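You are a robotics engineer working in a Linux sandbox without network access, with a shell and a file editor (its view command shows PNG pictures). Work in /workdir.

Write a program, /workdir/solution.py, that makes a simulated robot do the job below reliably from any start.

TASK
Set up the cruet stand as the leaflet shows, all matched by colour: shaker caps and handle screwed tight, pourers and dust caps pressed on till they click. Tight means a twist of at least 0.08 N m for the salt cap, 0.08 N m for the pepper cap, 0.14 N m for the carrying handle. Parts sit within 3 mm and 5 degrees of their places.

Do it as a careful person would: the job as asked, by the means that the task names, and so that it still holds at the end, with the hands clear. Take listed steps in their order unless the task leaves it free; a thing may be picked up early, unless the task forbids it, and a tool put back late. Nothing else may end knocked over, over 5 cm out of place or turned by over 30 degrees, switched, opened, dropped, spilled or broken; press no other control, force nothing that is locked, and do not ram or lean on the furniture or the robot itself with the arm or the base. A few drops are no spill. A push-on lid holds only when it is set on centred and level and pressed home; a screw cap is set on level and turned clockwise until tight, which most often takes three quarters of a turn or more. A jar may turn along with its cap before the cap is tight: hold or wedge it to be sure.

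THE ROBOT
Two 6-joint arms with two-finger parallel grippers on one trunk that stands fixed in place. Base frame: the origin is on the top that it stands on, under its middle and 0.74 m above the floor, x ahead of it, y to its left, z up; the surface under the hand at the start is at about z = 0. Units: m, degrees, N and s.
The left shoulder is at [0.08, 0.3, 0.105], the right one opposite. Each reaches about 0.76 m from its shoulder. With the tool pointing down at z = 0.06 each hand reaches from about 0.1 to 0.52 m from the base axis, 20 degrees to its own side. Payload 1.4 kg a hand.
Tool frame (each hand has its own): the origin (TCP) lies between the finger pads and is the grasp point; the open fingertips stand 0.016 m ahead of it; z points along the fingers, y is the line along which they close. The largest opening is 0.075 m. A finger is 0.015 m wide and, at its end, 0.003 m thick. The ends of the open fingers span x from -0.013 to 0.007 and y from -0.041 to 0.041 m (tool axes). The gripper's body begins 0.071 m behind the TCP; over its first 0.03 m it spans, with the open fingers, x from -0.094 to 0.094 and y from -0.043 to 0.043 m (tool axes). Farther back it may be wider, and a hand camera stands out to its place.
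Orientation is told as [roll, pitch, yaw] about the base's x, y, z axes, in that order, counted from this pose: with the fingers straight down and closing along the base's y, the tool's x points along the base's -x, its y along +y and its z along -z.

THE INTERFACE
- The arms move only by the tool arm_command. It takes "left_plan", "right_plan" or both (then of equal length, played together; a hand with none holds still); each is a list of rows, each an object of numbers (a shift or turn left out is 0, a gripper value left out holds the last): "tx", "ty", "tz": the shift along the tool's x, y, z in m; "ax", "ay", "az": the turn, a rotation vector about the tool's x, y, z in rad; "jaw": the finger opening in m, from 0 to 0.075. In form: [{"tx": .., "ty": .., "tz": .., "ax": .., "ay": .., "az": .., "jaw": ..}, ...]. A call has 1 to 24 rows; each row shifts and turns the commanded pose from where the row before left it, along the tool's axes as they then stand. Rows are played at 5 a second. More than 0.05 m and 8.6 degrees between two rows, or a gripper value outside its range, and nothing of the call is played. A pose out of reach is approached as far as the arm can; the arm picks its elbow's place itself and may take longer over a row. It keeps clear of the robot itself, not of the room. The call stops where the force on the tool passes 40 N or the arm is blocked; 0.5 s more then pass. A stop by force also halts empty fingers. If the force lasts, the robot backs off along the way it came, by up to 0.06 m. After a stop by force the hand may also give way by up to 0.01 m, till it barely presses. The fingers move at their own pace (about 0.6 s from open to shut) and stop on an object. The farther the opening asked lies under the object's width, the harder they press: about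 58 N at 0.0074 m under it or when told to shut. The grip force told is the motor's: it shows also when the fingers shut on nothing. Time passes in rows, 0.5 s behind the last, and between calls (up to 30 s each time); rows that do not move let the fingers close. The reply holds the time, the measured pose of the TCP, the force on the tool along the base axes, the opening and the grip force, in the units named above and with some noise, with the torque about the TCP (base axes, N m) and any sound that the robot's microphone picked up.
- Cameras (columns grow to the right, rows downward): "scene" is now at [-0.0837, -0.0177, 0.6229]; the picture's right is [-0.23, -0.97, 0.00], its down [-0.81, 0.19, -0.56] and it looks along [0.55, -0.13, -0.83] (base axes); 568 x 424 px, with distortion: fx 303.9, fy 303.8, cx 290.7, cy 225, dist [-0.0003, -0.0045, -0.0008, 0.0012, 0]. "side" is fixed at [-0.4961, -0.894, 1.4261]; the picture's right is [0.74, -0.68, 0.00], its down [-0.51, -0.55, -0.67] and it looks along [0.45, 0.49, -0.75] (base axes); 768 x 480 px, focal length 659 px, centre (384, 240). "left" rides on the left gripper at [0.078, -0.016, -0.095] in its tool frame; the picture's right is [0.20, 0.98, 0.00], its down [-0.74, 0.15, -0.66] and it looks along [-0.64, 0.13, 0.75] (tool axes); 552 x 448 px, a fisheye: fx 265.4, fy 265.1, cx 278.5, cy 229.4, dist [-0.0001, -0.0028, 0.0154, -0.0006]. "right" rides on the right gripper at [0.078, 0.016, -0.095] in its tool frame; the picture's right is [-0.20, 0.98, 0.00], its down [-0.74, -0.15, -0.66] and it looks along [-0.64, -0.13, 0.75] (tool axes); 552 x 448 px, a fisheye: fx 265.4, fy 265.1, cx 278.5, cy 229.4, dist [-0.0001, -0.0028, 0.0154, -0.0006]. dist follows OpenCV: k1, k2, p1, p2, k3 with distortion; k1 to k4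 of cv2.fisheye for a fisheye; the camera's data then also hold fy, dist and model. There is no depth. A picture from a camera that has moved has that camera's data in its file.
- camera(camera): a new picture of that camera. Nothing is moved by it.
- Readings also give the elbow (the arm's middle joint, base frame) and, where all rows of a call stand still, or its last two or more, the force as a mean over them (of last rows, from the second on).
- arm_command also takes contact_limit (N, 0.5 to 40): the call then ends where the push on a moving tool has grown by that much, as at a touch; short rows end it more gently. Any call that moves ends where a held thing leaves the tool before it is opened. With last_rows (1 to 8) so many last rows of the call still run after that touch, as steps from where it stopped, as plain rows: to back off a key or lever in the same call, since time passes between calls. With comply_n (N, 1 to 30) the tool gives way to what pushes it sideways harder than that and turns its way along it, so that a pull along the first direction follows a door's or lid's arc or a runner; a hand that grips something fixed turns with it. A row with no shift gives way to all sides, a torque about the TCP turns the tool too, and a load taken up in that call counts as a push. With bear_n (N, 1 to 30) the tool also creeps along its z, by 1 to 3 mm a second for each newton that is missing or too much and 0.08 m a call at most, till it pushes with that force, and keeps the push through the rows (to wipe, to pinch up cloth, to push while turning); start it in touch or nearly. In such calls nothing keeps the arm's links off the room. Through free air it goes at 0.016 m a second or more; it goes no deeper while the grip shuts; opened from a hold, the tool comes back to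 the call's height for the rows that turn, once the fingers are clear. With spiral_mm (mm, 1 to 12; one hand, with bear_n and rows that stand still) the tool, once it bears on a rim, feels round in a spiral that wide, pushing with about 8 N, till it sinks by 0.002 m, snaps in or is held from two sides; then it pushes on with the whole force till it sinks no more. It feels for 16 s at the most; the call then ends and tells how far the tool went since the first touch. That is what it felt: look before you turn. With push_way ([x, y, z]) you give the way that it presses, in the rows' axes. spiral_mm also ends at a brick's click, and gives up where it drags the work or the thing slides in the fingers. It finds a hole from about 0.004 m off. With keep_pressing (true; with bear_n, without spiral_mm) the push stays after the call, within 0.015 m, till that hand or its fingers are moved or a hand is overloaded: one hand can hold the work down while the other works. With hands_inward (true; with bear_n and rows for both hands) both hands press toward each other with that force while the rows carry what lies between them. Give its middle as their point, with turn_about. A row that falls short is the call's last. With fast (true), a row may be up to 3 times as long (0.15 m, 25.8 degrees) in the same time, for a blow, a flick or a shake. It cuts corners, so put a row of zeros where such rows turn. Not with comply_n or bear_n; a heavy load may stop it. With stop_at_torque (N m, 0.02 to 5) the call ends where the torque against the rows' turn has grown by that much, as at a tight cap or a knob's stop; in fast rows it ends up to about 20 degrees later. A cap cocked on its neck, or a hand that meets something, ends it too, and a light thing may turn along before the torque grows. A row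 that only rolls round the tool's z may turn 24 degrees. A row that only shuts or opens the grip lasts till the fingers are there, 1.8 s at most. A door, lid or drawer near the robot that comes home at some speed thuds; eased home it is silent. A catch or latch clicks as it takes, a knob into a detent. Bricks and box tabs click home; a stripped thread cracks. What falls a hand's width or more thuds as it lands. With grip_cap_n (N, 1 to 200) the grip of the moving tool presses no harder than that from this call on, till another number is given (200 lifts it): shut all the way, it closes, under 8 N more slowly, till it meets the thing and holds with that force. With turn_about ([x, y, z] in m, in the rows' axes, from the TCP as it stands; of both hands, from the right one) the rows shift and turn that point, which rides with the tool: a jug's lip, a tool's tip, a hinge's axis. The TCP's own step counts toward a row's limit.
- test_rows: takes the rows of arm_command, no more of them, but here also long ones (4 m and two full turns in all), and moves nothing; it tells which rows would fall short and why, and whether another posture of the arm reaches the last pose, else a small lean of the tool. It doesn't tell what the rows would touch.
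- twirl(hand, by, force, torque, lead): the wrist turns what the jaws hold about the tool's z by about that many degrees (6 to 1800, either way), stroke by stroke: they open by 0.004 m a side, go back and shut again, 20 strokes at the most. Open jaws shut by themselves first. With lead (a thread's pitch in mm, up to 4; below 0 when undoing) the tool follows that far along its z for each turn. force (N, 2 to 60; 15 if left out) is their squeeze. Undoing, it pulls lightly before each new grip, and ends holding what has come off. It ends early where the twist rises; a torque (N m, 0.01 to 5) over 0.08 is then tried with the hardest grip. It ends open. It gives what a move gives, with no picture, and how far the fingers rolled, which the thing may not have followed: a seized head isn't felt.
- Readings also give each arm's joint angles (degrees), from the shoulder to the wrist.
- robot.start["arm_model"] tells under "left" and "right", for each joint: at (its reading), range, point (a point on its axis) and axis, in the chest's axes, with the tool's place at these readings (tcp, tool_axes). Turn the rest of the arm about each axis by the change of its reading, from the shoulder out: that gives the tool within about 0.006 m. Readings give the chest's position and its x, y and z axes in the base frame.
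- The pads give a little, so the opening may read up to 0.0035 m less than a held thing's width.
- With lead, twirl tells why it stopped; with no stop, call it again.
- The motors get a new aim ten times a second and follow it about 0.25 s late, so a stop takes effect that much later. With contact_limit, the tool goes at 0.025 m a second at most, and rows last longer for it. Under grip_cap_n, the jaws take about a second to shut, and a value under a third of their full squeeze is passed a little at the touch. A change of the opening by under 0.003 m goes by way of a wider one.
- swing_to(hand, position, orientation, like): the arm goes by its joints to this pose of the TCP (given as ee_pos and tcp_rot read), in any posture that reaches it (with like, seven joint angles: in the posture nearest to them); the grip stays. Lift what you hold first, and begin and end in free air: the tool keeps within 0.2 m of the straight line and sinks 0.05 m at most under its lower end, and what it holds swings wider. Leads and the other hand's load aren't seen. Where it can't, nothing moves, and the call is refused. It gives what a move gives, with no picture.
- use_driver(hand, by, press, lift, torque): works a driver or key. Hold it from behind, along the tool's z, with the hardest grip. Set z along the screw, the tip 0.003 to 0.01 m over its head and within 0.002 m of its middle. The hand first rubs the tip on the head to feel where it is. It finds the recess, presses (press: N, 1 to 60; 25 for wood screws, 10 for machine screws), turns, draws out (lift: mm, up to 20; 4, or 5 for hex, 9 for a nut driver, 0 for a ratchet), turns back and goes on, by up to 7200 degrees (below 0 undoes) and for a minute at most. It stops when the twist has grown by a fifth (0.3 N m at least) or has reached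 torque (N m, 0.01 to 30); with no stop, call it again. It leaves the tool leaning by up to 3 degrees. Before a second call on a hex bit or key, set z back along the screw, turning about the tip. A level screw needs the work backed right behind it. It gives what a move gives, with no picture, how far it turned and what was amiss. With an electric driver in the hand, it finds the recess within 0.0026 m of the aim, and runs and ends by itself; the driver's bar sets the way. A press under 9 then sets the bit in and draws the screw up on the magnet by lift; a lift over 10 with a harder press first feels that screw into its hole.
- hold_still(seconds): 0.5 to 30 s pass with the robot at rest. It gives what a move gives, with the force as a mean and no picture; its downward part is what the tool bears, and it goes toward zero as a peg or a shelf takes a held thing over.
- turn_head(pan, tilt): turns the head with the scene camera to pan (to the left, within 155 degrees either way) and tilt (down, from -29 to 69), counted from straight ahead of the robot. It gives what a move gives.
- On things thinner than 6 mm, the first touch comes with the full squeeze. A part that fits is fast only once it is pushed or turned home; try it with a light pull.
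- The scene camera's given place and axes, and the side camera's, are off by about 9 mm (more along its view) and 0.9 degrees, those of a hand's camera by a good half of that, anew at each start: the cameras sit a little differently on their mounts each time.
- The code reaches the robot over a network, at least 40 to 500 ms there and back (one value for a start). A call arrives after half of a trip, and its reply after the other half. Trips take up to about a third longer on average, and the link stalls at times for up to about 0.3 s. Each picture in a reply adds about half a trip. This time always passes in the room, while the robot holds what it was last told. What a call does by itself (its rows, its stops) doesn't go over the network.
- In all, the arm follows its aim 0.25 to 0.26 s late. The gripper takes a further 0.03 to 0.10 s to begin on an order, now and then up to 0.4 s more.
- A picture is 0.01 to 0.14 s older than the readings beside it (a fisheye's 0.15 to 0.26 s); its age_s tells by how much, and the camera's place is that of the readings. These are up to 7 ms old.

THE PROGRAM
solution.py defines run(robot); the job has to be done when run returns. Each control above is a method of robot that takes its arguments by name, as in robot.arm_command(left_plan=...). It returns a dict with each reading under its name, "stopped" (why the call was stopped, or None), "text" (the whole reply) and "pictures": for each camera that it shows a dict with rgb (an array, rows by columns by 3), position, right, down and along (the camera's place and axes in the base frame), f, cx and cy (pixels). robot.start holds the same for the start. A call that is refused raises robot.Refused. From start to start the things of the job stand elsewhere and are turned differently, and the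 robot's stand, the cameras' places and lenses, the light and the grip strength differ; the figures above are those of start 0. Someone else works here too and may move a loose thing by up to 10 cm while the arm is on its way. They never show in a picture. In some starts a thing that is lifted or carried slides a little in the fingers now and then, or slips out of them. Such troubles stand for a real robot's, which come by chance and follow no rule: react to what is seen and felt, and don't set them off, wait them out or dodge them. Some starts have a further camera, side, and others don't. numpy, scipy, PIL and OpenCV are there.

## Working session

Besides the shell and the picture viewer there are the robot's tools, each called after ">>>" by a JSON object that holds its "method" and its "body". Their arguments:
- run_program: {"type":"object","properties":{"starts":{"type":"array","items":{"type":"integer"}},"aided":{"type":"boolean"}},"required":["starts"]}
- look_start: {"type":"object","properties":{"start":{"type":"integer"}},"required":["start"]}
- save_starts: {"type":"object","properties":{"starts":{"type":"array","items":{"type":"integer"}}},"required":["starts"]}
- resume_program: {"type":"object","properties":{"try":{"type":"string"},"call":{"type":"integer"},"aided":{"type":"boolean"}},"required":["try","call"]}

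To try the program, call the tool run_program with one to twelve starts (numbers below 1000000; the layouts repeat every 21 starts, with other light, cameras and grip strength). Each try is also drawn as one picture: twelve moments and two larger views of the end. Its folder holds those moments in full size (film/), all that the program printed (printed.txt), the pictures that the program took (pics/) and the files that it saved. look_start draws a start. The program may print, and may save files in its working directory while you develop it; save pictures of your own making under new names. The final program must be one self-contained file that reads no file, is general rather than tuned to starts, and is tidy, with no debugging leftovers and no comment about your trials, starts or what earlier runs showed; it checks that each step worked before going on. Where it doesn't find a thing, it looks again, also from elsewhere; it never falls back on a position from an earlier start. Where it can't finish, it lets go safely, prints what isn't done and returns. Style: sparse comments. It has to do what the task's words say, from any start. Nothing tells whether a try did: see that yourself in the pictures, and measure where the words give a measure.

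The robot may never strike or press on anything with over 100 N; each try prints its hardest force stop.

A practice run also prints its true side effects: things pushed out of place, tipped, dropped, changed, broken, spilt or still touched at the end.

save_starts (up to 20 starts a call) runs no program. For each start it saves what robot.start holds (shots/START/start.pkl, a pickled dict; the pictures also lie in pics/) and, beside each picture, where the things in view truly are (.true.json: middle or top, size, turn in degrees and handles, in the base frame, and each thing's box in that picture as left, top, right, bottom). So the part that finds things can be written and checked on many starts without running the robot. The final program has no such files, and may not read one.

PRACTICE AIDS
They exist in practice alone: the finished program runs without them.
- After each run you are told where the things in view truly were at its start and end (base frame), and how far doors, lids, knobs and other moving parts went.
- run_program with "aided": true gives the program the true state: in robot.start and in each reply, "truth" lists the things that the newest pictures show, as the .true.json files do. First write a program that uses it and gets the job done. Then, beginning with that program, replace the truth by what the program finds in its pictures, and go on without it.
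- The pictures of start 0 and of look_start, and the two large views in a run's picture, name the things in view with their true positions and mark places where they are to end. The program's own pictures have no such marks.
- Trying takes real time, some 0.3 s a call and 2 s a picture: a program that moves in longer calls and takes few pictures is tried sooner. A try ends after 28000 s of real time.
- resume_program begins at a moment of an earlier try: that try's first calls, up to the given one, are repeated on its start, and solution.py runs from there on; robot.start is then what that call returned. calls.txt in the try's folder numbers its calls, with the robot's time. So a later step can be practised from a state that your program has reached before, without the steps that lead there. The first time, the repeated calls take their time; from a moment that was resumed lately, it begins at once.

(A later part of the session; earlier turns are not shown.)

>>> {"method": "run_program", "body": {"starts": [0], "aided": true}}

```text
start 0: the program ran to its end; ended at 25 s after 38 calls; force stops 0; side effects: none; picture: runs/003_start0/film.png
truly, at the start (base frame, m): oil cruet middle [0.49, 0.109, 0.071], turned 72.0 degrees; vinegar cruet middle [0.438, -0.201, 0.071], turned 30.0 degrees; salt shaker middle [0.361, 0.124, 0.047], turned -57.0 degrees; pepper shaker middle [0.396, -0.271, 0.047], turned 63.0 degrees; oil pourer middle [0.484, 0.285, 0.039], turned -79.0 degrees; oil dust cap middle [0.313, 0.208, 0.023], turned 167.0 degrees; vinegar pourer middle [0.484, -0.353, 0.039], turned -62.0 degrees; vinegar dust cap middle [0.324, -0.286, 0.023], turned 16.0 degrees; salt cap middle [0.225, 0.16, 0.02], turned -128.0 degrees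; pepper cap middle [0.244, -0.252, 0.02], turned -33.0 degrees; carrying handle middle [0.244, -0.463, 0.113], turned -2.0 degrees; cruet base middle [0.407, -0.038, 0.032], turned -90.0 degrees; cruet board middle [0.367, -0.038, 0.019], turned -90.0 degrees; red striped towel middle [0.355, 0.582, 0.019], its own corners [[0.329, 0.669, 0.013], [0.264, 0.549, 0.001], [0.342, 0.473, 0.002], [0.528, 0.622, 0.002]], 31% lying open; cruet leaflet middle [0.661, -0.004, 0.133], turned -91.0 degrees
truly, at the end (base frame, m): oil cruet middle [0.49, 0.109, 0.071], turned 72.0 degrees; vinegar cruet middle [0.438, -0.201, 0.071], turned 30.0 degrees; salt shaker middle [0.361, 0.124, 0.047], turned -57.0 degrees; pepper shaker middle [0.396, -0.271, 0.047], turned 63.0 degrees; oil pourer middle [0.484, 0.285, 0.039], turned -79.0 degrees; oil dust cap middle [0.313, 0.208, 0.023], turned 167.0 degrees; vinegar pourer middle [0.484, -0.353, 0.039], turned -62.0 degrees; vinegar dust cap middle [0.324, -0.286, 0.023], turned 16.0 degrees; salt cap middle [0.225, 0.16, 0.02], turned -128.0 degrees; pepper cap middle [0.244, -0.252, 0.02], turned -33.0 degrees; carrying handle middle [0.244, -0.463, 0.113], turned -2.0 degrees; cruet base middle [0.407, -0.038, 0.032], turned -90.0 degrees; cruet board middle [0.367, -0.038, 0.019], turned -90.0 degrees; cruet leaflet middle [0.661, -0.004, 0.133], turned -91.0 degrees
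0, 0.4, 0.2] 6.9
[0.3967, 0.2923, 0.1271] [-1.0, 0.7, 0.2] 7.6
[0.3966, 0.2925, 0.1218] [-1.0, 0.7, 0.3] 8.4
[0.397, 0.2925, 0.1177] [-1.0, 0.7, 0.2] 9.2
[0.3977, 0.293, 0.1172] [-1.0, 0.5, 0.3] 9.9
[0.3977, 0.2933, 0.1171] [-1.0, 0.5, 0.3] 10.7
[0.3973, 0.2954, 0.1158] [-1.0, 0.7, 0.5] 11.4
[0.3972, 0.2974, 0.116] [-1.0, 0.7, 0.5] 12.2
[0.3973, 0.3004, 0.1156] [-1.0, 0.6, 0.6] 12.9
[0.3976, 0.3021, 0.1157] [-1.0, 0.6, 0.5] 13.7
taken
dict_keys(['stopped', 'text', 'taken', 'truth', 'pictures'])
left hand would fall short: row 1 (row 1: joint 4 at its end (1 is at the shoulder); short by 0.112 m and 0.0 degrees; no clear posture reaches the last pose from here; it does with the tool turned by [0.0, -30.0, 1.0] degrees about the base axes)
dict_keys(['stopped', 'text', 'left hand would fall short', 'truth', 'pictures'])
time_s: 15.2
left_ee_pos: [0.3976, 0.3024, 0.1156]
left_tcp_rot: [-1.0, 0.6, 0.5]
left_wrist_force: [3.1, -1.4, 2.6]
left_torque: [0.01, 0.08, 0.09]
left_width: 0.0751
left_gripper_force: 0.1
left_joint angles: [-0.8, 25.1, 0.0, 76.1, 79.4, 89.0, -0.3]
left_elbow: [0.192, 0.3019, 0.3439]
right_ee_pos: [0.3992, -0.2935, 0.1214]
right_tcp_rot: [0.8, 1.0, -0.3]
right_wrist_force: [-0.5, 0.5, -0.4]
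right_torque: [-0.04, -0.04, -0.03]
right_width: 0.0751
right_gripper_force: 0.0
right_joint angles: [0.6, 25.9, 0.0, 73.6, 81.4, 89.2, 0.9]
right_elbow: [0.196, -0.299, 0.3421]
chest position: [-0.0002, 0.0001, 0.105]
chest axes: [[1.0, 0.0, 0.0], [0.0, 1.0, 0.0], [0.0, 0.0, 1.0]]
head pan, tilt: [0.1, 35.0] dict_keys([])
go left [0.4  0.29 0.24] [  0. -35.   0.] -> [0.3969, 0.2919, 0.242] [-0.3, -34.1, -0.8] [3.7, 1.9, 5.7] None 16.8
go left [0.5  0.12 0.25] [  0. -45. -20.] -> [0.4963, 0.1207, 0.2421] [-0.3, -44.3, -19.2] [-6.9, 3.2, -6.5] None 18.6
go left [0.55 0.1  0.24] [  0. -35. -10.] -> [0.5449, 0.1066, 0.249] [0.0, -41.8, -14.6] [0.4, 1.2, -0.7] None 19.6
go left [0.55 0.   0.24] [  0. -35. -10.] -> [0.5389, 0.1027, 0.2516] [-0.1, -41.5, -14.4] [-2.5, 2.7, -1.7] None 20.5
go left [ 0.55 -0.1   0.24] [  0. -35. -10.] -> [0.5377, 0.1008, 0.2514] [0.0, -41.4, -14.3] [-4.1, 2.8, -1.8] None 21.4
go left [ 0.55 -0.06  0.16] [ -0. -30. -10.] -> [0.5376, 0.0982, 0.2488] [-0.5, -41.1, -13.8] [-2.2, 2.1, -0.8] None 22.2
go left [0.55 0.06 0.18] [ -0. -30. -10.] -> [0.5341, 0.0951, 0.2341] [-0.2, -38.5, -13.3] [-2.3, 2.1, 0.1] None 23.1
go left [0.42 0.02 0.17] [  0. -25. -30.] -> [0.4228, 0.0189, 0.1475] [1.5, -22.6, -29.2] [4.7, -3.9, 1.3] None 24.8
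```

```bash
cd /workdir; ls -R runs/003_start0; head -60 runs/003_start0/printed.txt; cat runs/003_start0/calls.txt | cut -c1-200
```

```text
runs/003_start0:
calls.txt
film
film.png
log.pkl
pics
printed.txt
solution.py

runs/003_start0/film:
00_0s.png
01_5s.png
02_5s.png
03_11s.png
04_11s.png
05_15s.png
06_15s.png
07_20s.png
08_20s.png
09_25s.png
10_25s.png
11_25s.png

runs/003_start0/pics:
000_left.json
000_left.png
000_right.json
000_right.png
000_scene.json
000_scene.png
000_side.json
000_side.png
021_left.json
021_left.png
024_scene.json
024_scene.png
027_left.json
027_left.png
029_left.json
029_left.png
032_left.json
032_left.png
034_left.json
034_left.png
036_left.json
036_left.png
038_left.json
038_left.png
040_left.json
040_left.png
041_scene.json
041_scene.png
/workdir/runs/003_start0 3.13.15 (main, Aug  5 2026, 12:25:43) [GCC 15.3.0] ['Refused', 'start']
time_s: 0.8
left_ee_pos: [0.3979, 0.2925, 0.1133]
left_tcp_rot: [-1.0, 0.5, 0.2]
left_wrist_force: [0.3, 0.6, -0.8]
left_mean force: [0.01, -0.03, -0.08]
left_torque: [0.03, 0.0, -0.04]
left_width: 0.0751
left_gripper_force: 0.1
left_joint angles: [0.7, 25.1, 0.0, 76.6, 78.8, 89.0, 0.9]
left_elbow: [0.1921, 0.2979, 0.344]
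right_ee_pos: [0.3992, -0.2934, 0.1214]
right_tcp_rot: [0.8, 1.0, -0.3]
right_wrist_force: [-0.3, 0.6, 0.5]
right_mean force: [0.29, 0.14, -0.28]
right_torque: [-0.02, 0.04, -0.02]
right_width: 0.0751
right_gripper_force: 0.1
right_joint angles: [0.6, 25.9, 0.0, 73.6, 81.4, 89.2, 0.9]
right_elbow: [0.196, -0.299, 0.3421]
left joints allow a turn about the tool's z of: [120.0, -120.0]
chest position: [-0.0002, 0.0001, 0.105]
chest axes: [[1.0, 0.0, 0.0], [0.0, 1.0, 0.0], [0.0, 0.0, 1.0]]
head pan, tilt: [-13.1, 55.9]
dict_keys(['stopped', 'text', 'time_s', 'left_ee_pos', 'left_tcp_rot', 'left_wrist_force', 'left_mean force', 'left_torque', 'left_width', 'left_gripper_force', 'left_joint angles', 'left_elbow', 'right_ee_pos', 'right_tcp_rot', 'right_wrist_force', 'right_mean force', 'right_torque', 'right_width', 'right_gripper_force', 'right_joint angles', 'right_elbow', "left joints allow a turn about the tool's z of", 'chest position', 'chest axes', 'head pan, tilt', 'truth', 'pictures']) dict_keys([])
[0.3979, 0.2925, 0.1133] [-1.0, 0.5, 0.2] 1.5
[0.3979, 0.2925, 0.1133] [-1.0, 0.5, 0.2] 2.3
[0.3979, 0.2925, 0.1133] [-1.0, 0.5, 0.2] 3.1
[0.3966, 0.2924, 0.1134] [-1.0, 0.9, 0.2] 3.8
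[0.3979, 0.2921, 0.1188] [-1.0, 0.5, 0.2] 4.6
[0.3988, 0.2918, 0.1256] [-1.0, 0.2, 0.1] 5.3
[0.3975, 0.2924, 0.1303] [-1.0, 0.4, 0.2] 6.1
[0.3974, 0.2928, 0.1306] [-1.0, 0.4, 0.2] 6.9
[0.3967, 0.2923, 0.1271] [-1.0, 0.7, 0.2] 7.6
[0.3966, 0.2925, 0.1218] [-1.0, 0.7, 0.3] 8.4
[0.397, 0.2925, 0.1177] [-1.0, 0.7, 0.2] 9.2
[0.3977, 0.293, 0.1172] [-1.0, 0.5, 0.3] 9.9
[0.3977, 0.2933, 0.1171] [-1.0, 0.5, 0.3] 10.7
[0.3973, 0.2954, 0.1158] [-1.0, 0.7, 0.5] 11.4
[0.3972, 0.2974, 0.116] [-1.0, 0.7, 0.5] 12.2
[0.3973, 0.3004, 0.1156] [-1.0, 0.6, 0.6] 12.9
[0.3976, 0.3021, 0.1157] [-1.0, 0.6, 0.5] 13.7
taken
dict_keys(['stopped', 'text', 'taken', 'truth', 'pictures'])
left hand would fall short: row 1 (row 1: joint 4 at its end (1 is at the shoulder); short by 0.112 m and 0.0 degrees; no clear posture reaches the last pose from here; it does with the tool turned by [0.0, -30.0, 1.0] degrees about the base axes)
dict_keys(['stopped', 'text', 'left hand would fall short', 'truth', 'pictures'])
time_s: 15.2
left_ee_pos: [0.3976, 0.3024, 0.1156]
left_tcp_rot: [-1.0, 0.6, 0.5]
left_wrist_force: [3.1, -1.4, 2.6]
left_torque: [0.01, 0.08, 0.09]
left_width: 0.0751
left_gripper_force: 0.1
left_joint angles: [-0.8, 25.1, 0.0, 76.1, 79.4, 89.0, -0.3]
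left_elbow: [0.192, 0.3019, 0.3439]
right_ee_pos: [0.3992, -0.2935, 0.1214]
right_tcp_rot: [0.8, 1.0, -0.3]
right_wrist_force: [-0.5, 0.5, -0.4]
right_torque: [-0.04, -0.04, -0.03]
right_width: 0.0751
1 0.8 s arm_command
2 1.5 s arm_command
3 2.3 s arm_command
4 3.1 s arm_command
5 3.8 s arm_command
6 4.6 s arm_command
7 5.3 s arm_command
8 6.1 s arm_command
9 6.9 s arm_command
10 7.6 s arm_command
11 8.4 s arm_command
12 9.2 s arm_command
13 9.9 s arm_command
14 10.7 s arm_command
15 11.4 s arm_command
16 12.2 s arm_command
17 12.9 s arm_command
18 13.7 s arm_command
19 13.8 s camera
20 13.9 s test_rows
21 15.2 s turn_head
22 15.2 s camera
23 16.8 s arm_command
24 18.6 s arm_command
25 18.6 s camera
26 19.6 s arm_command
27 19.7 s camera
28 20.5 s arm_command
29 20.6 s camera
30 21.4 s arm_command
31 21.4 s camera
32 22.2 s arm_command
33 22.3 s camera
34 23.1 s arm_command
35 23.1 s camera
36 24.8 s arm_command
37 24.8 s camera
38 24.9 s camera
```

View /workdir/runs/003_start0/film.png

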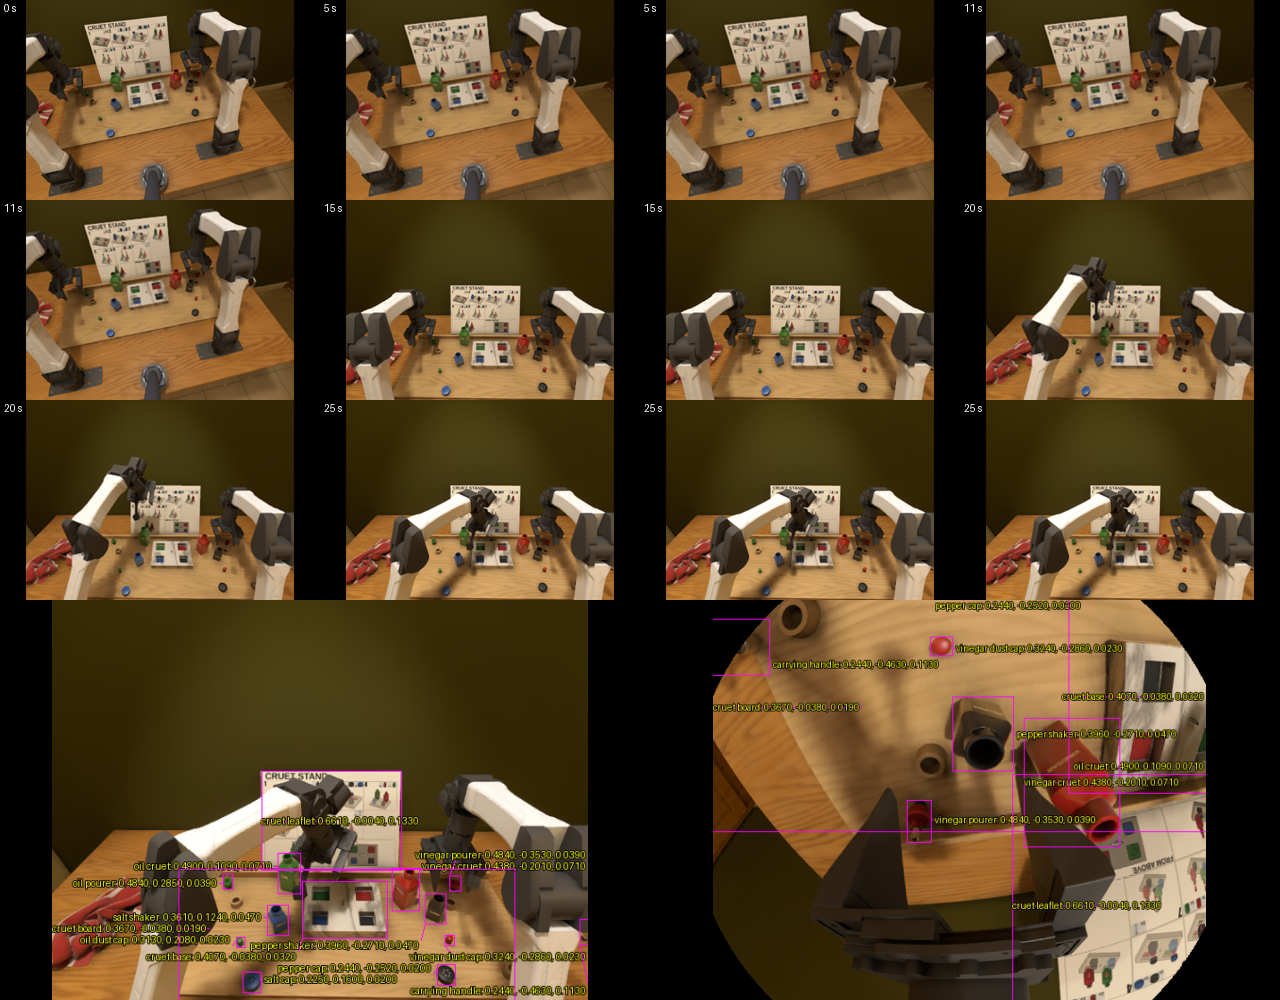

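```bash
cd /workdir; python3 -c "
import cv2,numpy as np
d='runs/003_start0/pics/'
ims=[cv2.resize(cv2.imread(d+n+'_left.png')[::-1,::-1],None,fx=1.6,fy=1.6,interpolation=cv2.INTER_CUBIC) for n in ['027','029','038','040']]
cv2.imwrite('out/m.png',np.vstack([np.hstack(ims[:2]),np.hstack(ims[2:])]))"
```

```text
(no output)
```

View /workdir/out/m.png

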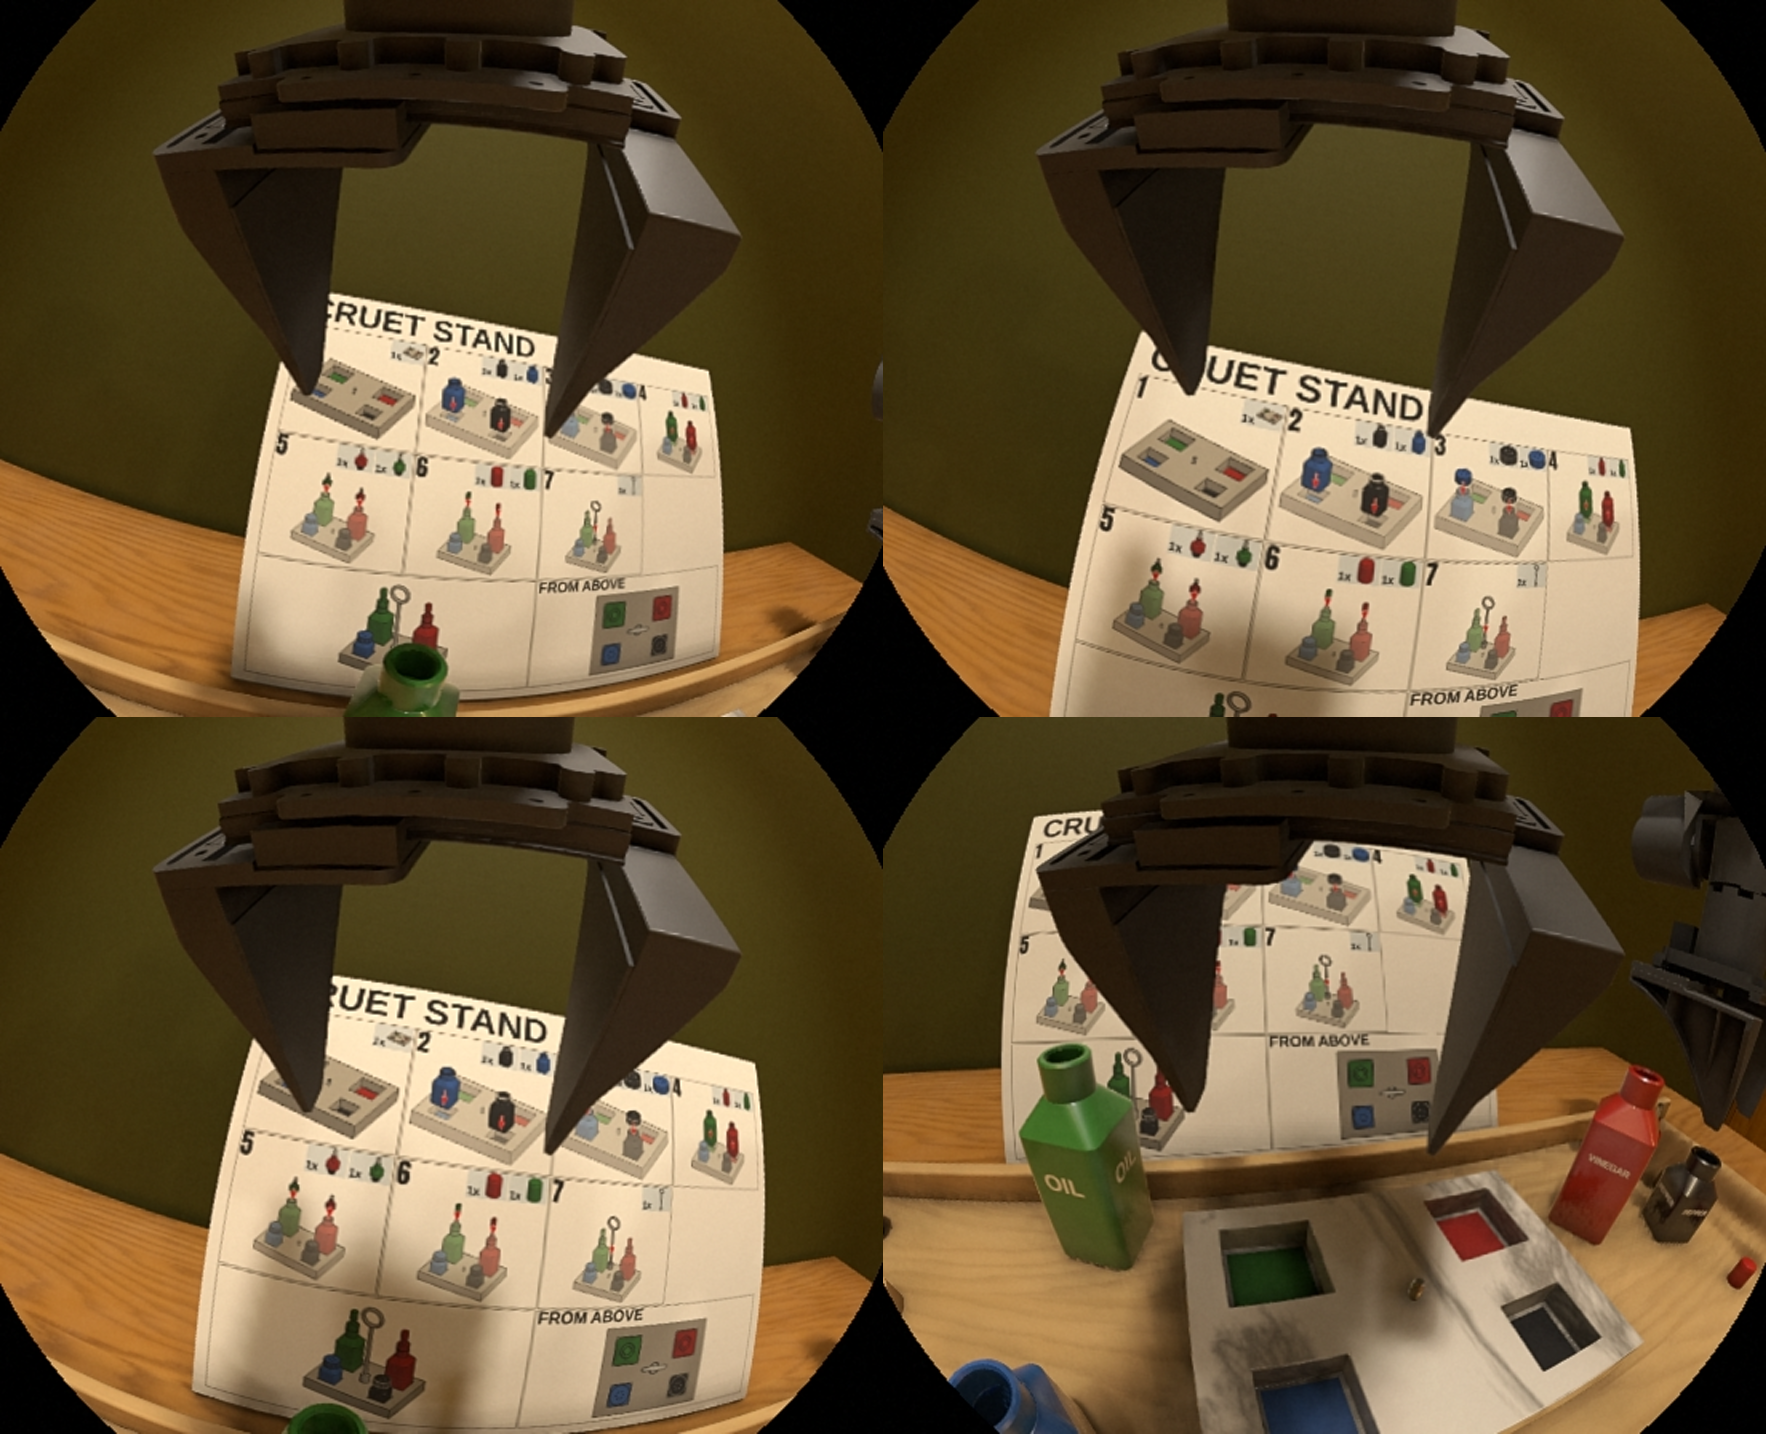

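```bash
cd /workdir; cat > tools/cam.py <<'E'
import numpy as np, pickle, json
from scipy.spatial.transform import Rotation as Rot
from scipy.optimize import least_squares
def camR(p):
    M=np.array([p['right'],p['down'],p['along']],float).T
    u,_,v=np.linalg.svd(M); return u@v
def proj(p,Pc):
    x,y,z=Pc[...,0],Pc[...,1],Pc[...,2]
    d=p.get('dist',np.zeros(5)); fy=p.get('fy',p['f'])
    if p.get('model')=='fisheye':
        r=np.hypot(x,y)+1e-12; t=np.arctan2(r,z); td=t*(1+d[0]*t**2+d[1]*t**4+d[2]*t**6+d[3]*t**8)
        a,b=x/r*td,y/r*td
    else:
        a0,b0=x/z,y/z; r2=a0*a0+b0*b0; k=1+d[0]*r2+d[1]*r2*r2+d[4]*r2**3
        a=a0*k+2*d[2]*a0*b0+d[3]*(r2+2*a0*a0); b=b0*k+d[2]*(r2+2*b0*b0)+2*d[3]*a0*b0
    return np.stack([p['f']*a+p['cx'],fy*b+p['cy']],-1)
def corners(t):
    c=np.array([[i,j,k] for i in(-.5,.5) for j in(-.5,.5) for k in(-.5,.5)])*t['size']
    return Rot.from_euler('z',t['yaw'],degrees=True).apply(c)+t['centre']
def fitbox(p,things,verbose=False):
    R=camR(p); c=np.array(p['position']); H,W=p['rgb'].shape[:2]
    th=[t for t in things if 'size' in t and 'box' in t and t['tilt']==0 and 'board' not in t['name'] and 'leaflet' not in t['name'] and t['box'][0]>5 and t['box'][1]>5 and t['box'][2]<W-5 and t['box'][3]<H-5]
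    if len(th)<3: return None
    def f(x):
        Rr=Rot.from_rotvec(x[:3]).as_matrix()@R; o=[]
        for t in th:
            uv=proj(p,(corners(t)-c-x[3:])@Rr)
            o.append(np.r_[uv.min(0),uv.max(0)]-t['box'])
        return np.ravel(o)
    r=least_squares(f,np.zeros(6),loss='soft_l1',f_scale=2)
    if verbose:
        for t,e in zip(th,r.fun.reshape(-1,4)): print('   ',t['name'],e.round(1))
    return r.x,np.sqrt(np.mean(r.fun**2)),len(th)
if __name__=='__main__':
    for s in range(12):
        st=pickle.load(open(f'shots/{s}/start.pkl','rb'))
        for c in('scene','left','right'):
            r=fitbox(st['pictures'][c],json.load(open(f'shots/{s}/pics/000_{c}.true.json'))['things'],s==0)
            if r: print(s,c,np.degrees(r[0][:3]).round(2),(r[0][3:]*1000).round(1),round(r[1],2),r[2])
E
python3 tools/cam.py; python3 -c "
import pickle
L=pickle.load(open('runs/003_start0/log.pkl','rb'))
print(L[-2][2]['truth']); print(L[-3][2]['truth'] if 1 else 0)" | cut -c1-1500
```

```text
    oil cruet [-3.3 -0.7  2.2  1.6]
    vinegar cruet [-1.9 -2.8  1.   3.1]
    salt shaker [-1.4 -3.4  3.3  1.6]
    pepper shaker [-1.  -0.9 -0.4  2.7]
    oil pourer [-4.2 -4.7  7.   4.9]
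    oil dust cap [ 2.3 -0.7  4.6  0.3]
    vinegar pourer [-4.3 -2.   2.6  4.6]
    vinegar dust cap [-2.5 -0.3  0.3  1.2]
    salt cap [-0.6 -2.3  5.1  2.3]
    pepper cap [-2.7 -1.7 -0.6  1.9]
    carrying handle [-30.8  -4.    3.1  33.8]
    cruet base [ 0.1 -2.1 -0.1  0.3]
0 scene [0.94 0.16 0.75] [-6.4 -9.3 21.4] 7.14 12
    oil cruet [ -6.5 -12.2   1.    1.9]
    salt shaker [ 1.1  1.7 -0.2  1. ]
    oil pourer [ -1.  -14.1   1.5   0.3]
0 left [  4.95 -10.67  10.32] [-27.3 -49.3 -10.4] 5.79 3
    vinegar cruet [-10.8  -1.3   3.5  -1. ]
    pepper shaker [-3.8 -2.   0.7  1.6]
    vinegar pourer [-11.9 -14.3   3.    0.5]
    vinegar dust cap [0.1 2.2 2.9 6.2]
0 right [1.56 1.08 1.43] [-0.6  2.  23.7] 5.92 4
1 scene [-0.34 -0.56 -0.58] [-3.5 -6.8 18.3] 7.63 12
1 left [-2.01 -5.88  4.73] [-11.3  -5.9   1.9] 7.84 4
1 right [ 3.09 -4.83 -0.48] [-20.6 -10.8  14.4] 5.44 4
2 scene [-0.46 -0.39 -0.04] [-6.4 -2.  17. ] 1.94 11
3 scene [0.54 1.41 0.58] [17.  -0.9 21.8] 6.12 12
3 left [ 8.22 -2.44 -0.46] [ -9.5 -25.   11.7] 6.44 4
3 right [5.82 1.38 0.86] [  1.6 -16.3  28.3] 6.61 4
4 scene [-0.1  0.3  0.3] [ 16.5 -15.6   2.4] 5.17 10
4 right [ 7.09 -7.   -1.06] [-32.9 -23.   10.5] 6.76 3
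5 scene [-0.93 -0.3  -0.83] [2.5 7.3 6.3] 4.63 12
5 left [ 4.4   0.   -2.03] [ 0.5 -5.8  8.6] 4.08 3
5 right [-3.71 -2.06 -0.26] [-5.5 17.   6.7] 6.35 4
6 scene [ 0.4  -0.37  0.53] [-3.4  3.  15.5] 2.33 10
6 right [-3.6   0.78  2.82] [-6.2  3.7 25.5] 4.07 4
7 scene [-0.14 -1.53 -0.14] [ 0.2 16.3 -5.7] 2.0 11
7 left [ 6.59  3.69 -2.29] [  8.8 -21.6  22.1] 6.65 4
7 right [-1.65  2.38  1.5 ] [ 7.1  6.4 11.9] 5.97 4
8 scene [ 0.6  -1.58  0.27] [-5.7 -1.8  3.6] 3.03 12
9 scene [-0.01 -0.44  0.08] [ 3.9 -7.7 -5. ] 2.44 10
9 left [6.63 1.7  1.65] [ 10.2 -14.3  15.2] 5.04 3
9 right [  2.49 -11.21  -3.12] [-29.3 -13.7  -9. ] 9.45 4
10 scene [-1.45  4.27 -0.9 ] [29.3 23.8 52.8] 9.53 12
10 left [-0.59 -5.76  2.83] [-15.3   7.4  -4.3] 7.46 3
10 right [-3.3  -4.06 -2.6 ] [-22.7   9.7  17.9] 10.1 4
11 scene [ 0.04 -1.77  0.85] [-22.4   8.2  -3.5] 3.14 11
11 left [-1.82 -3.34 -3.72] [-21.9  11.1   9.1] 7.29 4
11 right [ 4.15 -1.68 -0.3 ] [ -0.8 -18.5  15.2] 6.87 3
[{'name': 'oil cruet', 'centre': [0.49, 0.109, 0.071], 'size': [0.046, 0.046, 0.118], 'yaw': 72.0, 'tilt': 0, 'foot_top_z': [0.012, 0.13]}, {'name': 'vinegar cruet', 'centre': [0.438, -0.201, 0.071], 'size': [0.046, 0.046, 0.118], 'yaw': 30.0, 'tilt': 0, 'foot_top_z': [0.012, 0.13]}, {'name': 'salt shaker', 'centre': [0.361, 0.124, 0.047], 'size': [0.038, 0.038, 0.07], 'yaw': -57.0, 'tilt': 0, 'foot_top_z': [0.012, 0.082]}, {'name': 'pepper shaker', 'centre': [0.396, -0.271, 0.047], 'size': [0.038, 0.038, 0.07], 'yaw': 63.0, 'tilt': 0, 'foot_top_z': [0.012, 0.082]}, {'name': 'oil pourer', 'centre': [0.484, 0.285, 0.039], 'size': [0.026, 0.026, 0.054], 'yaw': -79.0, 'tilt': 0, 'foot_top_z': [0.012, 0.066]}, {'name': 'oil dust cap', 'centre': [0.313, 0.208, 0.023], 'size': [0.015, 0.015, 0.021], 'yaw': 167.0, 'tilt': 0, 'foot_top_z':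 [0.012, 0.033]}, {'name': 'vinegar pourer', 'centre': [0.484, -0.353, 0.039], 'size': [0.026, 0.026, 0.054], 'yaw': -62.0, 'tilt': 0, 'foot_top_z': [0.012, 0.066]}, {'name': 'vinegar dust cap', 'centre': [0.324, -0.286, 0.023], 'size': [0.015, 0.015, 0.021], 'yaw': 16.0, 'tilt': 0, 'foot_top_z': [0.012, 0.033]}, {'name': 'salt cap', 'centre': [0.225, 0.16, 0.02], 'size': [0.035, 0.035, 0.016], 'yaw': -128.0, 'tilt': 0, 'foot_top_z': [0.012, 0.028]}, {'name': 'pepper cap', 'centre': [0.244, -0.252, 0.02], 'size': [0.035, 0.035, 0.016], 'yaw': -33.0, 'tilt': 0, 'foot_top_z': [0.012, 0.028]}, {'name': 'carrying handle', 'centre': [0.244, -0.463, 0.113
[{'name': 'oil cruet', 'centre': [0.49, 0.109, 0.071], 'size': [0.046, 0.046, 0.118], 'yaw': 72.0, 'tilt': 0, 'foot_top_z': [0.012, 0.13]}, {'name': 'vinegar cruet', 'centre': [0.438, -0.201, 0.071], 'size': [0.046, 0.046, 0.118], 'yaw': 30.0, 'tilt': 0, 'foot_top_z': [0.012, 0.13]}, {'name': 'salt shaker', 'centre': [0.361, 0.124, 0.047], 'size': [0.038, 0.038, 0.07], 'yaw': -57.0, 'tilt': 0, 'foot_top_z': [0.012, 0.082]}, {'name': 'pepper shaker', 'centre': [0.396, -0.271, 0.047], 'size': [0.038, 0.038, 0.07], 'yaw': 63.0, 'tilt': 0, 'foot_top_z': [0.012, 0.082]}, {'name': 'oil pourer', 'centre': [0.484, 0.285, 0.039], 'size': [0.026, 0.026, 0.054], 'yaw': -79.0, 'tilt': 0, 'foot_top_z': [0.012, 0.066]}, {'name': 'oil dust cap', 'centre': [0.313, 0.208, 0.023], 'size': [0.015, 0.015, 0.021], 'yaw': 167.0, 'tilt': 0, 'foot_top_z': [0.012, 0.033]}, {'name': 'vinegar pourer', 'centre': [0.484, -0.353, 0.039], 'size': [0.026, 0.026, 0.054], 'yaw': -62.0, 'tilt': 0, 'foot_top_z': [0.012, 0.066]}, {'name': 'vinegar dust cap', 'centre': [0.324, -0.286, 0.023], 'size': [0.015, 0.015, 0.021], 'yaw': 16.0, 'tilt': 0, 'foot_top_z': [0.012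, 0.033]}, {'name': 'salt cap', 'centre': [0.225, 0.16, 0.02], 'size': [0.035, 0.035, 0.016], 'yaw': -128.0, 'tilt': 0, 'foot_top_z': [0.012, 0.028]}, {'name': 'pepper cap', 'centre': [0.244, -0.252, 0.02], 'size': [0.035, 0.035, 0.016], 'yaw': -33.0, 'tilt': 0, 'foot_top_z': [0.012, 0.028]}, {'name': 'carrying handle', 'centre': [0.244, -0.463, 0.113
```

```bash
cd /workdir; cat > src/geo.py <<'E'
import numpy as np
import cv2

DOWN = np.diag([-1.0, 1.0, -1.0])
UP = np.array([0.0, 0.0, 1.0])


def vec(*a):
    return np.array(a, float)


def unit(v):
    return v / (np.linalg.norm(v, axis=-1, keepdims=True) + 1e-12)


def expm(w):
    return cv2.Rodrigues(np.asarray(w, float).reshape(3, 1))[0]


def logm(R):
    v = vec(R[2, 1] - R[1, 2], R[0, 2] - R[2, 0], R[1, 0] - R[0, 1]) / 2
    s, c = np.linalg.norm(v), (np.trace(R) - 1) / 2
    if s < 1e-6 and c < 0:
        return cv2.Rodrigues(np.array(R))[0].ravel()
    return v * (np.arctan2(s, c) / s if s > 1e-9 else 1.0)


def rotx(deg):
    return expm([np.radians(deg), 0, 0])


def roty(deg):
    return expm([0, np.radians(deg), 0])


def rotz(deg):
    return expm([0, 0, np.radians(deg)])


def pose(p=(0, 0, 0), R=None):
    T = np.eye(4)
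    T[:3, 3] = p
    if R is not None:
        T[:3, :3] = R
    return T


def inv(T):
    return pose(-T[:3, :3].T @ T[:3, 3], T[:3, :3].T)


def apply(T, P):
    return np.asarray(P, float) @ T[:3, :3].T + T[:3, 3]


def square_up(M):
    u, _, v = np.linalg.svd(M)
    return u @ v


def tool_pose(p, yaw, lean):
    """Tool heading along yaw, its fingers leaning that far ahead from straight down."""
    return pose(p, rotz(yaw) @ roty(-lean) @ DOWN)


def wrap(a, period=360.0):
    return (a + period / 2) % period - period / 2


class Chain:
    JOINTS = [0, 1, 3, 4, 5, 6]

    def __init__(self, model, chest):
        j = self.JOINTS
        self.at = np.radians(model['at'])[j]
        self.range = np.radians(model['range'])[j]
        self.point = apply(chest, np.array(model['point'])[j])
        self.axis = unit(np.array(model['axis'])[j] @ chest[:3, :3].T)
        self.tool = chest @ pose(model['tcp'], square_up(np.array(model['tool_axes']).T))

    def frames(self, q):
        R, t = np.eye(3), np.zeros(3)
        points, axes = np.zeros((6, 3)), np.zeros((6, 3))
        for k in range(6):
            points[k], axes[k] = R @ self.point[k] + t, R @ self.axis[k]
            R = R @ expm(self.axis[k] * (q[k] - self.at[k]))
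            t = points[k] - R @ self.point[k]
        return pose(t, R) @ self.tool, points, axes

    def fk(self, q):
        return self.frames(q)[0]

    def jacobian(self, q):
        T, points, axes = self.frames(q)
        return T, np.vstack([np.cross(axes, T[:3, 3] - points).T, axes.T])

    def ik(self, T, q=None, limited=False):
        """Joint angles for T and the smallest margin to their ends in degrees (below 0: out of reach)."""
        q = self.at.copy() if q is None else q.copy()
        w = vec(1, 1, 1, 0.2, 0.2, 0.2)
        for _ in range(40):
            F, J = self.jacobian(q)
            e = np.r_[T[:3, 3] - F[:3, 3], logm(T[:3, :3] @ F[:3, :3].T)] * w
            if e @ e < 1e-12:
                return q, np.degrees(min((q - self.range[:, 0]).min(), (self.range[:, 1] - q).min()))
            J = J * w[:, None]
            d = np.linalg.solve(J.T @ J + 1e-5 * np.eye(6), J.T @ e)
            q = q + d * min(1, 0.5 / np.abs(d).max())
        return q, -99.0
E
cat src/geo.py - > src/x1.py <<'E'

import pickle
LOG=[]
def read_pose(r,h):
    a=r[h+'_tcp_rot']
    return pose(r[h+'_ee_pos'],rotz(a[2])@roty(a[1])@rotx(a[0])@DOWN)
class W:
    def __init__(s,robot):
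        s.robot=robot; s.last=robot.start; LOG.append(('start',{},robot.start,None))
        chest=pose(robot.start['chest position'],np.array(robot.start['chest axes']).T)
        s.ch={h:Chain(robot.start['arm_model'][h],chest) for h in('left','right')}
        s.cmd={h:read_pose(s.last,h) for h in s.ch}
        s.truth={t['name']:t for t in robot.start.get('truth',[])}
    def call(s,name,**k):
        r=getattr(s.robot,name)(**k)
        if 'left_ee_pos' in r: s.last=r
        LOG.append((name,k,r,dict(s.cmd)))
        return r
    def rows(s,A,B,step=0.04,ang=8):
        rv=logm(A[:3,:3].T@B[:3,:3]); d=B[:3,3]-A[:3,3]
        n=int(max(1,np.ceil(np.linalg.norm(d)/step),np.ceil(np.degrees(np.linalg.norm(rv))/ang)))
        out=[];R=A[:3,:3]
        for i in range(n):
            t=R.T@d/n
            out.append(dict(zip(('tx','ty','tz','ax','ay','az'),map(float,np.r_[t,rv/n]))))
            R=R@expm(rv/n)
        return out
    def go(s,h,T,hold=0,**k):
        q,m=s.ch[h].ik(T)
        if m<1:
            print('unreachable',h,T[:3,3],m,np.degrees(q).round()); return False
        rows=s.rows(s.cmd[h],T)+[{}]*hold
        s.cmd[h]=T
        for i in range(0,len(rows),24):
            r=s.call('arm_command',**{h+'_plan':rows[i:i+24]},**k)
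        if r['stopped']: print('STOP',r['stopped'])
        return True
    def look(s,h,p,yaw,lean):
        for l in range(int(lean),70,3):
            T=tool_pose(p,yaw,l)
            if s.ch[h].ik(T)[1]>4: break
        return s.go(h,T,hold=2)
    def cam(s,c): return s.call('camera',camera=c)
def save():
    pickle.dump(LOG,open('log.pkl','wb'))
E
cat src/x1.py - > solution.py <<'E'
def run(robot):
    w=W(robot)
    try:
        # pictures
        for h,sg in(('left',1),('right',-1)):
            w.look(h,[0.40,0.30*sg,0.18],0,10); w.cam(h)
        for p,y,l in [([0.33,0.25,0.16],-10,0),([0.30,0.2,0.13],-30,0),([0.27,0.2,0.08],-30,0),([0.23,0.18,0.06],-30,0),([0.22,0.19,0.05],-40,20),
                      ([0.28,0.23,0.08],-20,15),([0.30,0.22,0.05],-20,20),([0.33,0.2,0.11],-40,0),([0.34,0.16,0.115],-50,20),([0.33,0.17,0.13],-60,35),([0.4,0.2,0.16],-30,15),
                      ([0.46,0.14,0.165],-30,30),([0.47,0.13,0.16],-45,20),([0.45,0.27,0.16],0,20),([0.46,0.285,0.09],0,10),([0.45,0.285,0.07],0,25),([0.42,0.29,0.16],0,20),
                      ([0.38,0.1,0.18],-35,15),([0.38,0.03,0.16],-45,10),([0.41,0.0,0.12],-45,10),([0.40,-0.02,0.09],-60,5),([0.40,-0.03,0.085],-45,25),([0.35,-0.03,0.10],-20,0),([0.33,0.0,0.13],-80,0),([0.33,0.05,0.18],-45,20),([0.33,0.2,0.18],-20,15)]:
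            if w.look('left',p,y,l): w.cam('left')
        for p,y,l in [([0.33,-0.28,0.16],0,0),([0.27,-0.26,0.08],10,0),([0.24,-0.25,0.055],10,10),([0.31,-0.285,0.06],0,10),([0.33,-0.28,0.12],0,10),([0.38,-0.27,0.11],0,15),([0.41,-0.23,0.17],20,20),([0.46,-0.34,0.16],0,20),([0.46,-0.35,0.09],-10,10),([0.36,-0.34,0.16],-10,10),
                      ([0.27,-0.34,0.16],-50,10),([0.24,-0.38,0.14],-80,10),([0.235,-0.40,0.06],-80,15),([0.235,-0.40,0.12],-80,30),([0.235,-0.40,0.2],-80,40),([0.235,-0.40,0.26],-80,40),([0.28,-0.30,0.22],-10,25),
                      ([0.36,-0.16,0.18],35,15),([0.39,-0.09,0.14],45,10),([0.40,-0.06,0.09],50,5),([0.40,-0.05,0.085],45,25),([0.35,-0.05,0.10],20,0),([0.33,-0.08,0.13],80,0),([0.33,-0.12,0.18],45,20)]:
            if w.look('right',p,y,l): w.cam('right')
        w.look('left',[0.30,0.13,0.2],-90,45); w.look('right',[0.33,-0.05,0.2],0,25); w.cam('left'); w.cam('scene')
        w.look('right',[0.30,-0.05,0.2],60,25); w.cam('left'); w.cam('right'); w.cam('scene')
        w.look('left',[0.33,0.25,0.2],0,25)
        rng=np.random.default_rng(0)
        for h,p,y,l in (('right',[0.38,-0.08,0.13],35,20),('left',[0.35,0.25,0.16],0,30)):
            w.look(h,p,y,l); T0=w.cmd[h]; q0=w.ch[h].ik(T0)[0]; q=q0.copy()
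            for i in range(50):
                q=q0+(q-q0)*0.8+np.radians(rng.normal(size=6)*(0.3 if i%10<6 else 0.8))
                w.go(h,w.ch[h].fk(q),hold=3 if i%2 else 0)
                if i%2==0: w.call('hold_still',seconds=0.5)
                if i<25: w.cam(h)
    finally:
        save()
E
```

```text
(no output)
```

>>> {"method": "run_program", "body": {"starts": [0], "aided": true}}

```text
start 0: the program ran to its end; ended at 269 s after 313 calls; force stops 0; side effects: none; picture: runs/004_start0/film.png
truly, at the start (base frame, m): oil cruet middle [0.49, 0.109, 0.071], turned 72.0 degrees; vinegar cruet middle [0.438, -0.201, 0.071], turned 30.0 degrees; salt shaker middle [0.361, 0.124, 0.047], turned -57.0 degrees; pepper shaker middle [0.396, -0.271, 0.047], turned 63.0 degrees; oil pourer middle [0.484, 0.285, 0.039], turned -79.0 degrees; oil dust cap middle [0.313, 0.208, 0.023], turned 167.0 degrees; vinegar pourer middle [0.484, -0.353, 0.039], turned -62.0 degrees; vinegar dust cap middle [0.324, -0.286, 0.023], turned 16.0 degrees; salt cap middle [0.225, 0.16, 0.02], turned -128.0 degrees; pepper cap middle [0.244, -0.252, 0.02], turned -33.0 degrees; carrying handle middle [0.244, -0.463, 0.113], turned -2.0 degrees; cruet base middle [0.407, -0.038, 0.032], turned -90.0 degrees; cruet board middle [0.367, -0.038, 0.019], turned -90.0 degrees; red striped towel middle [0.355, 0.582, 0.019], its own corners [[0.329, 0.669, 0.013], [0.264, 0.549, 0.001], [0.342, 0.473, 0.002], [0.528, 0.622, 0.002]], 31% lying open; cruet leaflet middle [0.661, -0.004, 0.133], turned -91.0 degrees
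truly, at the end (base frame, m): oil cruet middle [0.49, 0.109, 0.071], turned 72.0 degrees; vinegar cruet middle [0.438, -0.201, 0.071], turned 30.0 degrees; salt shaker middle [0.361, 0.124, 0.047], turned -57.0 degrees; pepper shaker middle [0.396, -0.271, 0.047], turned 63.0 degrees; oil pourer middle [0.484, 0.285, 0.039], turned -79.0 degrees; oil dust cap middle [0.313, 0.208, 0.023], turned 167.0 degrees; vinegar pourer middle [0.484, -0.353, 0.039], turned -63.0 degrees; vinegar dust cap middle [0.324, -0.286, 0.023], turned 16.0 degrees; salt cap middle [0.225, 0.16, 0.02], turned -128.0 degrees; pepper cap middle [0.282, -0.194, 0.02], turned -33.0 degrees; carrying handle middle [0.246, -0.586, 0.006], turned 1.0 degrees; cruet base middle [0.407, -0.038, 0.032], turned -90.0 degrees; cruet board middle [0.367, -0.038, 0.019], turned -90.0 degrees; cruet leaflet middle [0.661, -0.004, 0.133], turned -91.0 degrees; red striped towel middle [0.355, 0.582, 0.019], its own corners [[0.329, 0.669, 0.013], [0.264, 0.549, 0.001], [0.342, 0.473, 0.002], [0.528, 0.622, 0.002]], 31% lying open
unreachable right [ 0.235 -0.4    0.26 ] -14.4243286693783 [ 13. -21. 104. 102. 157.  96.]
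```

```bash
cd /workdir; cat > tools/sheet.py <<'E'
import pickle,sys,numpy as np,cv2
def pics(run):
    L=pickle.load(open(f'/workdir/runs/{run}/log.pkl','rb'))
    out=[]
    for i,e in enumerate(L):
        for c,p in e[2].get('pictures',{}).items(): out.append((i,c,p))
    return L,out
def sheet(items,cols=4,scale=0.8,name='out/m.png',flip=True):
    ims=[]
    for lab,im in items:
        im=cv2.resize(im,(int(552*scale),int(448*scale)),interpolation=cv2.INTER_AREA if scale<1 else cv2.INTER_CUBIC)
        im=np.ascontiguousarray(im[:,:,::-1]); cv2.putText(im,str(lab),(4,18),0,0.6,(255,255,255),2); ims.append(im)
    while len(ims)%cols: ims.append(ims[0]*0)
    cv2.imwrite('/workdir/'+name,np.vstack([np.hstack(ims[i:i+cols]) for i in range(0,len(ims),cols)]))
if __name__=='__main__':
    L,P=pics(sys.argv[1]); a,b=int(sys.argv[2]),int(sys.argv[3])
    cols=int(sys.argv[4]) if len(sys.argv)>4 else 5; sc=float(sys.argv[5]) if len(sys.argv)>5 else 0.7
    sheet([(f'{i}{c[0]}',p['rgb'][::-1,::-1] if c in('left','right') else p['rgb']) for i,c,p in P if a<=i<=b],cols,sc)
E
python3 tools/sheet.py 004_start0 6 55; cp out/m.png out/m1.png;  python3 tools/sheet.py 004_start0 56 112
```

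```text
(no output)
```

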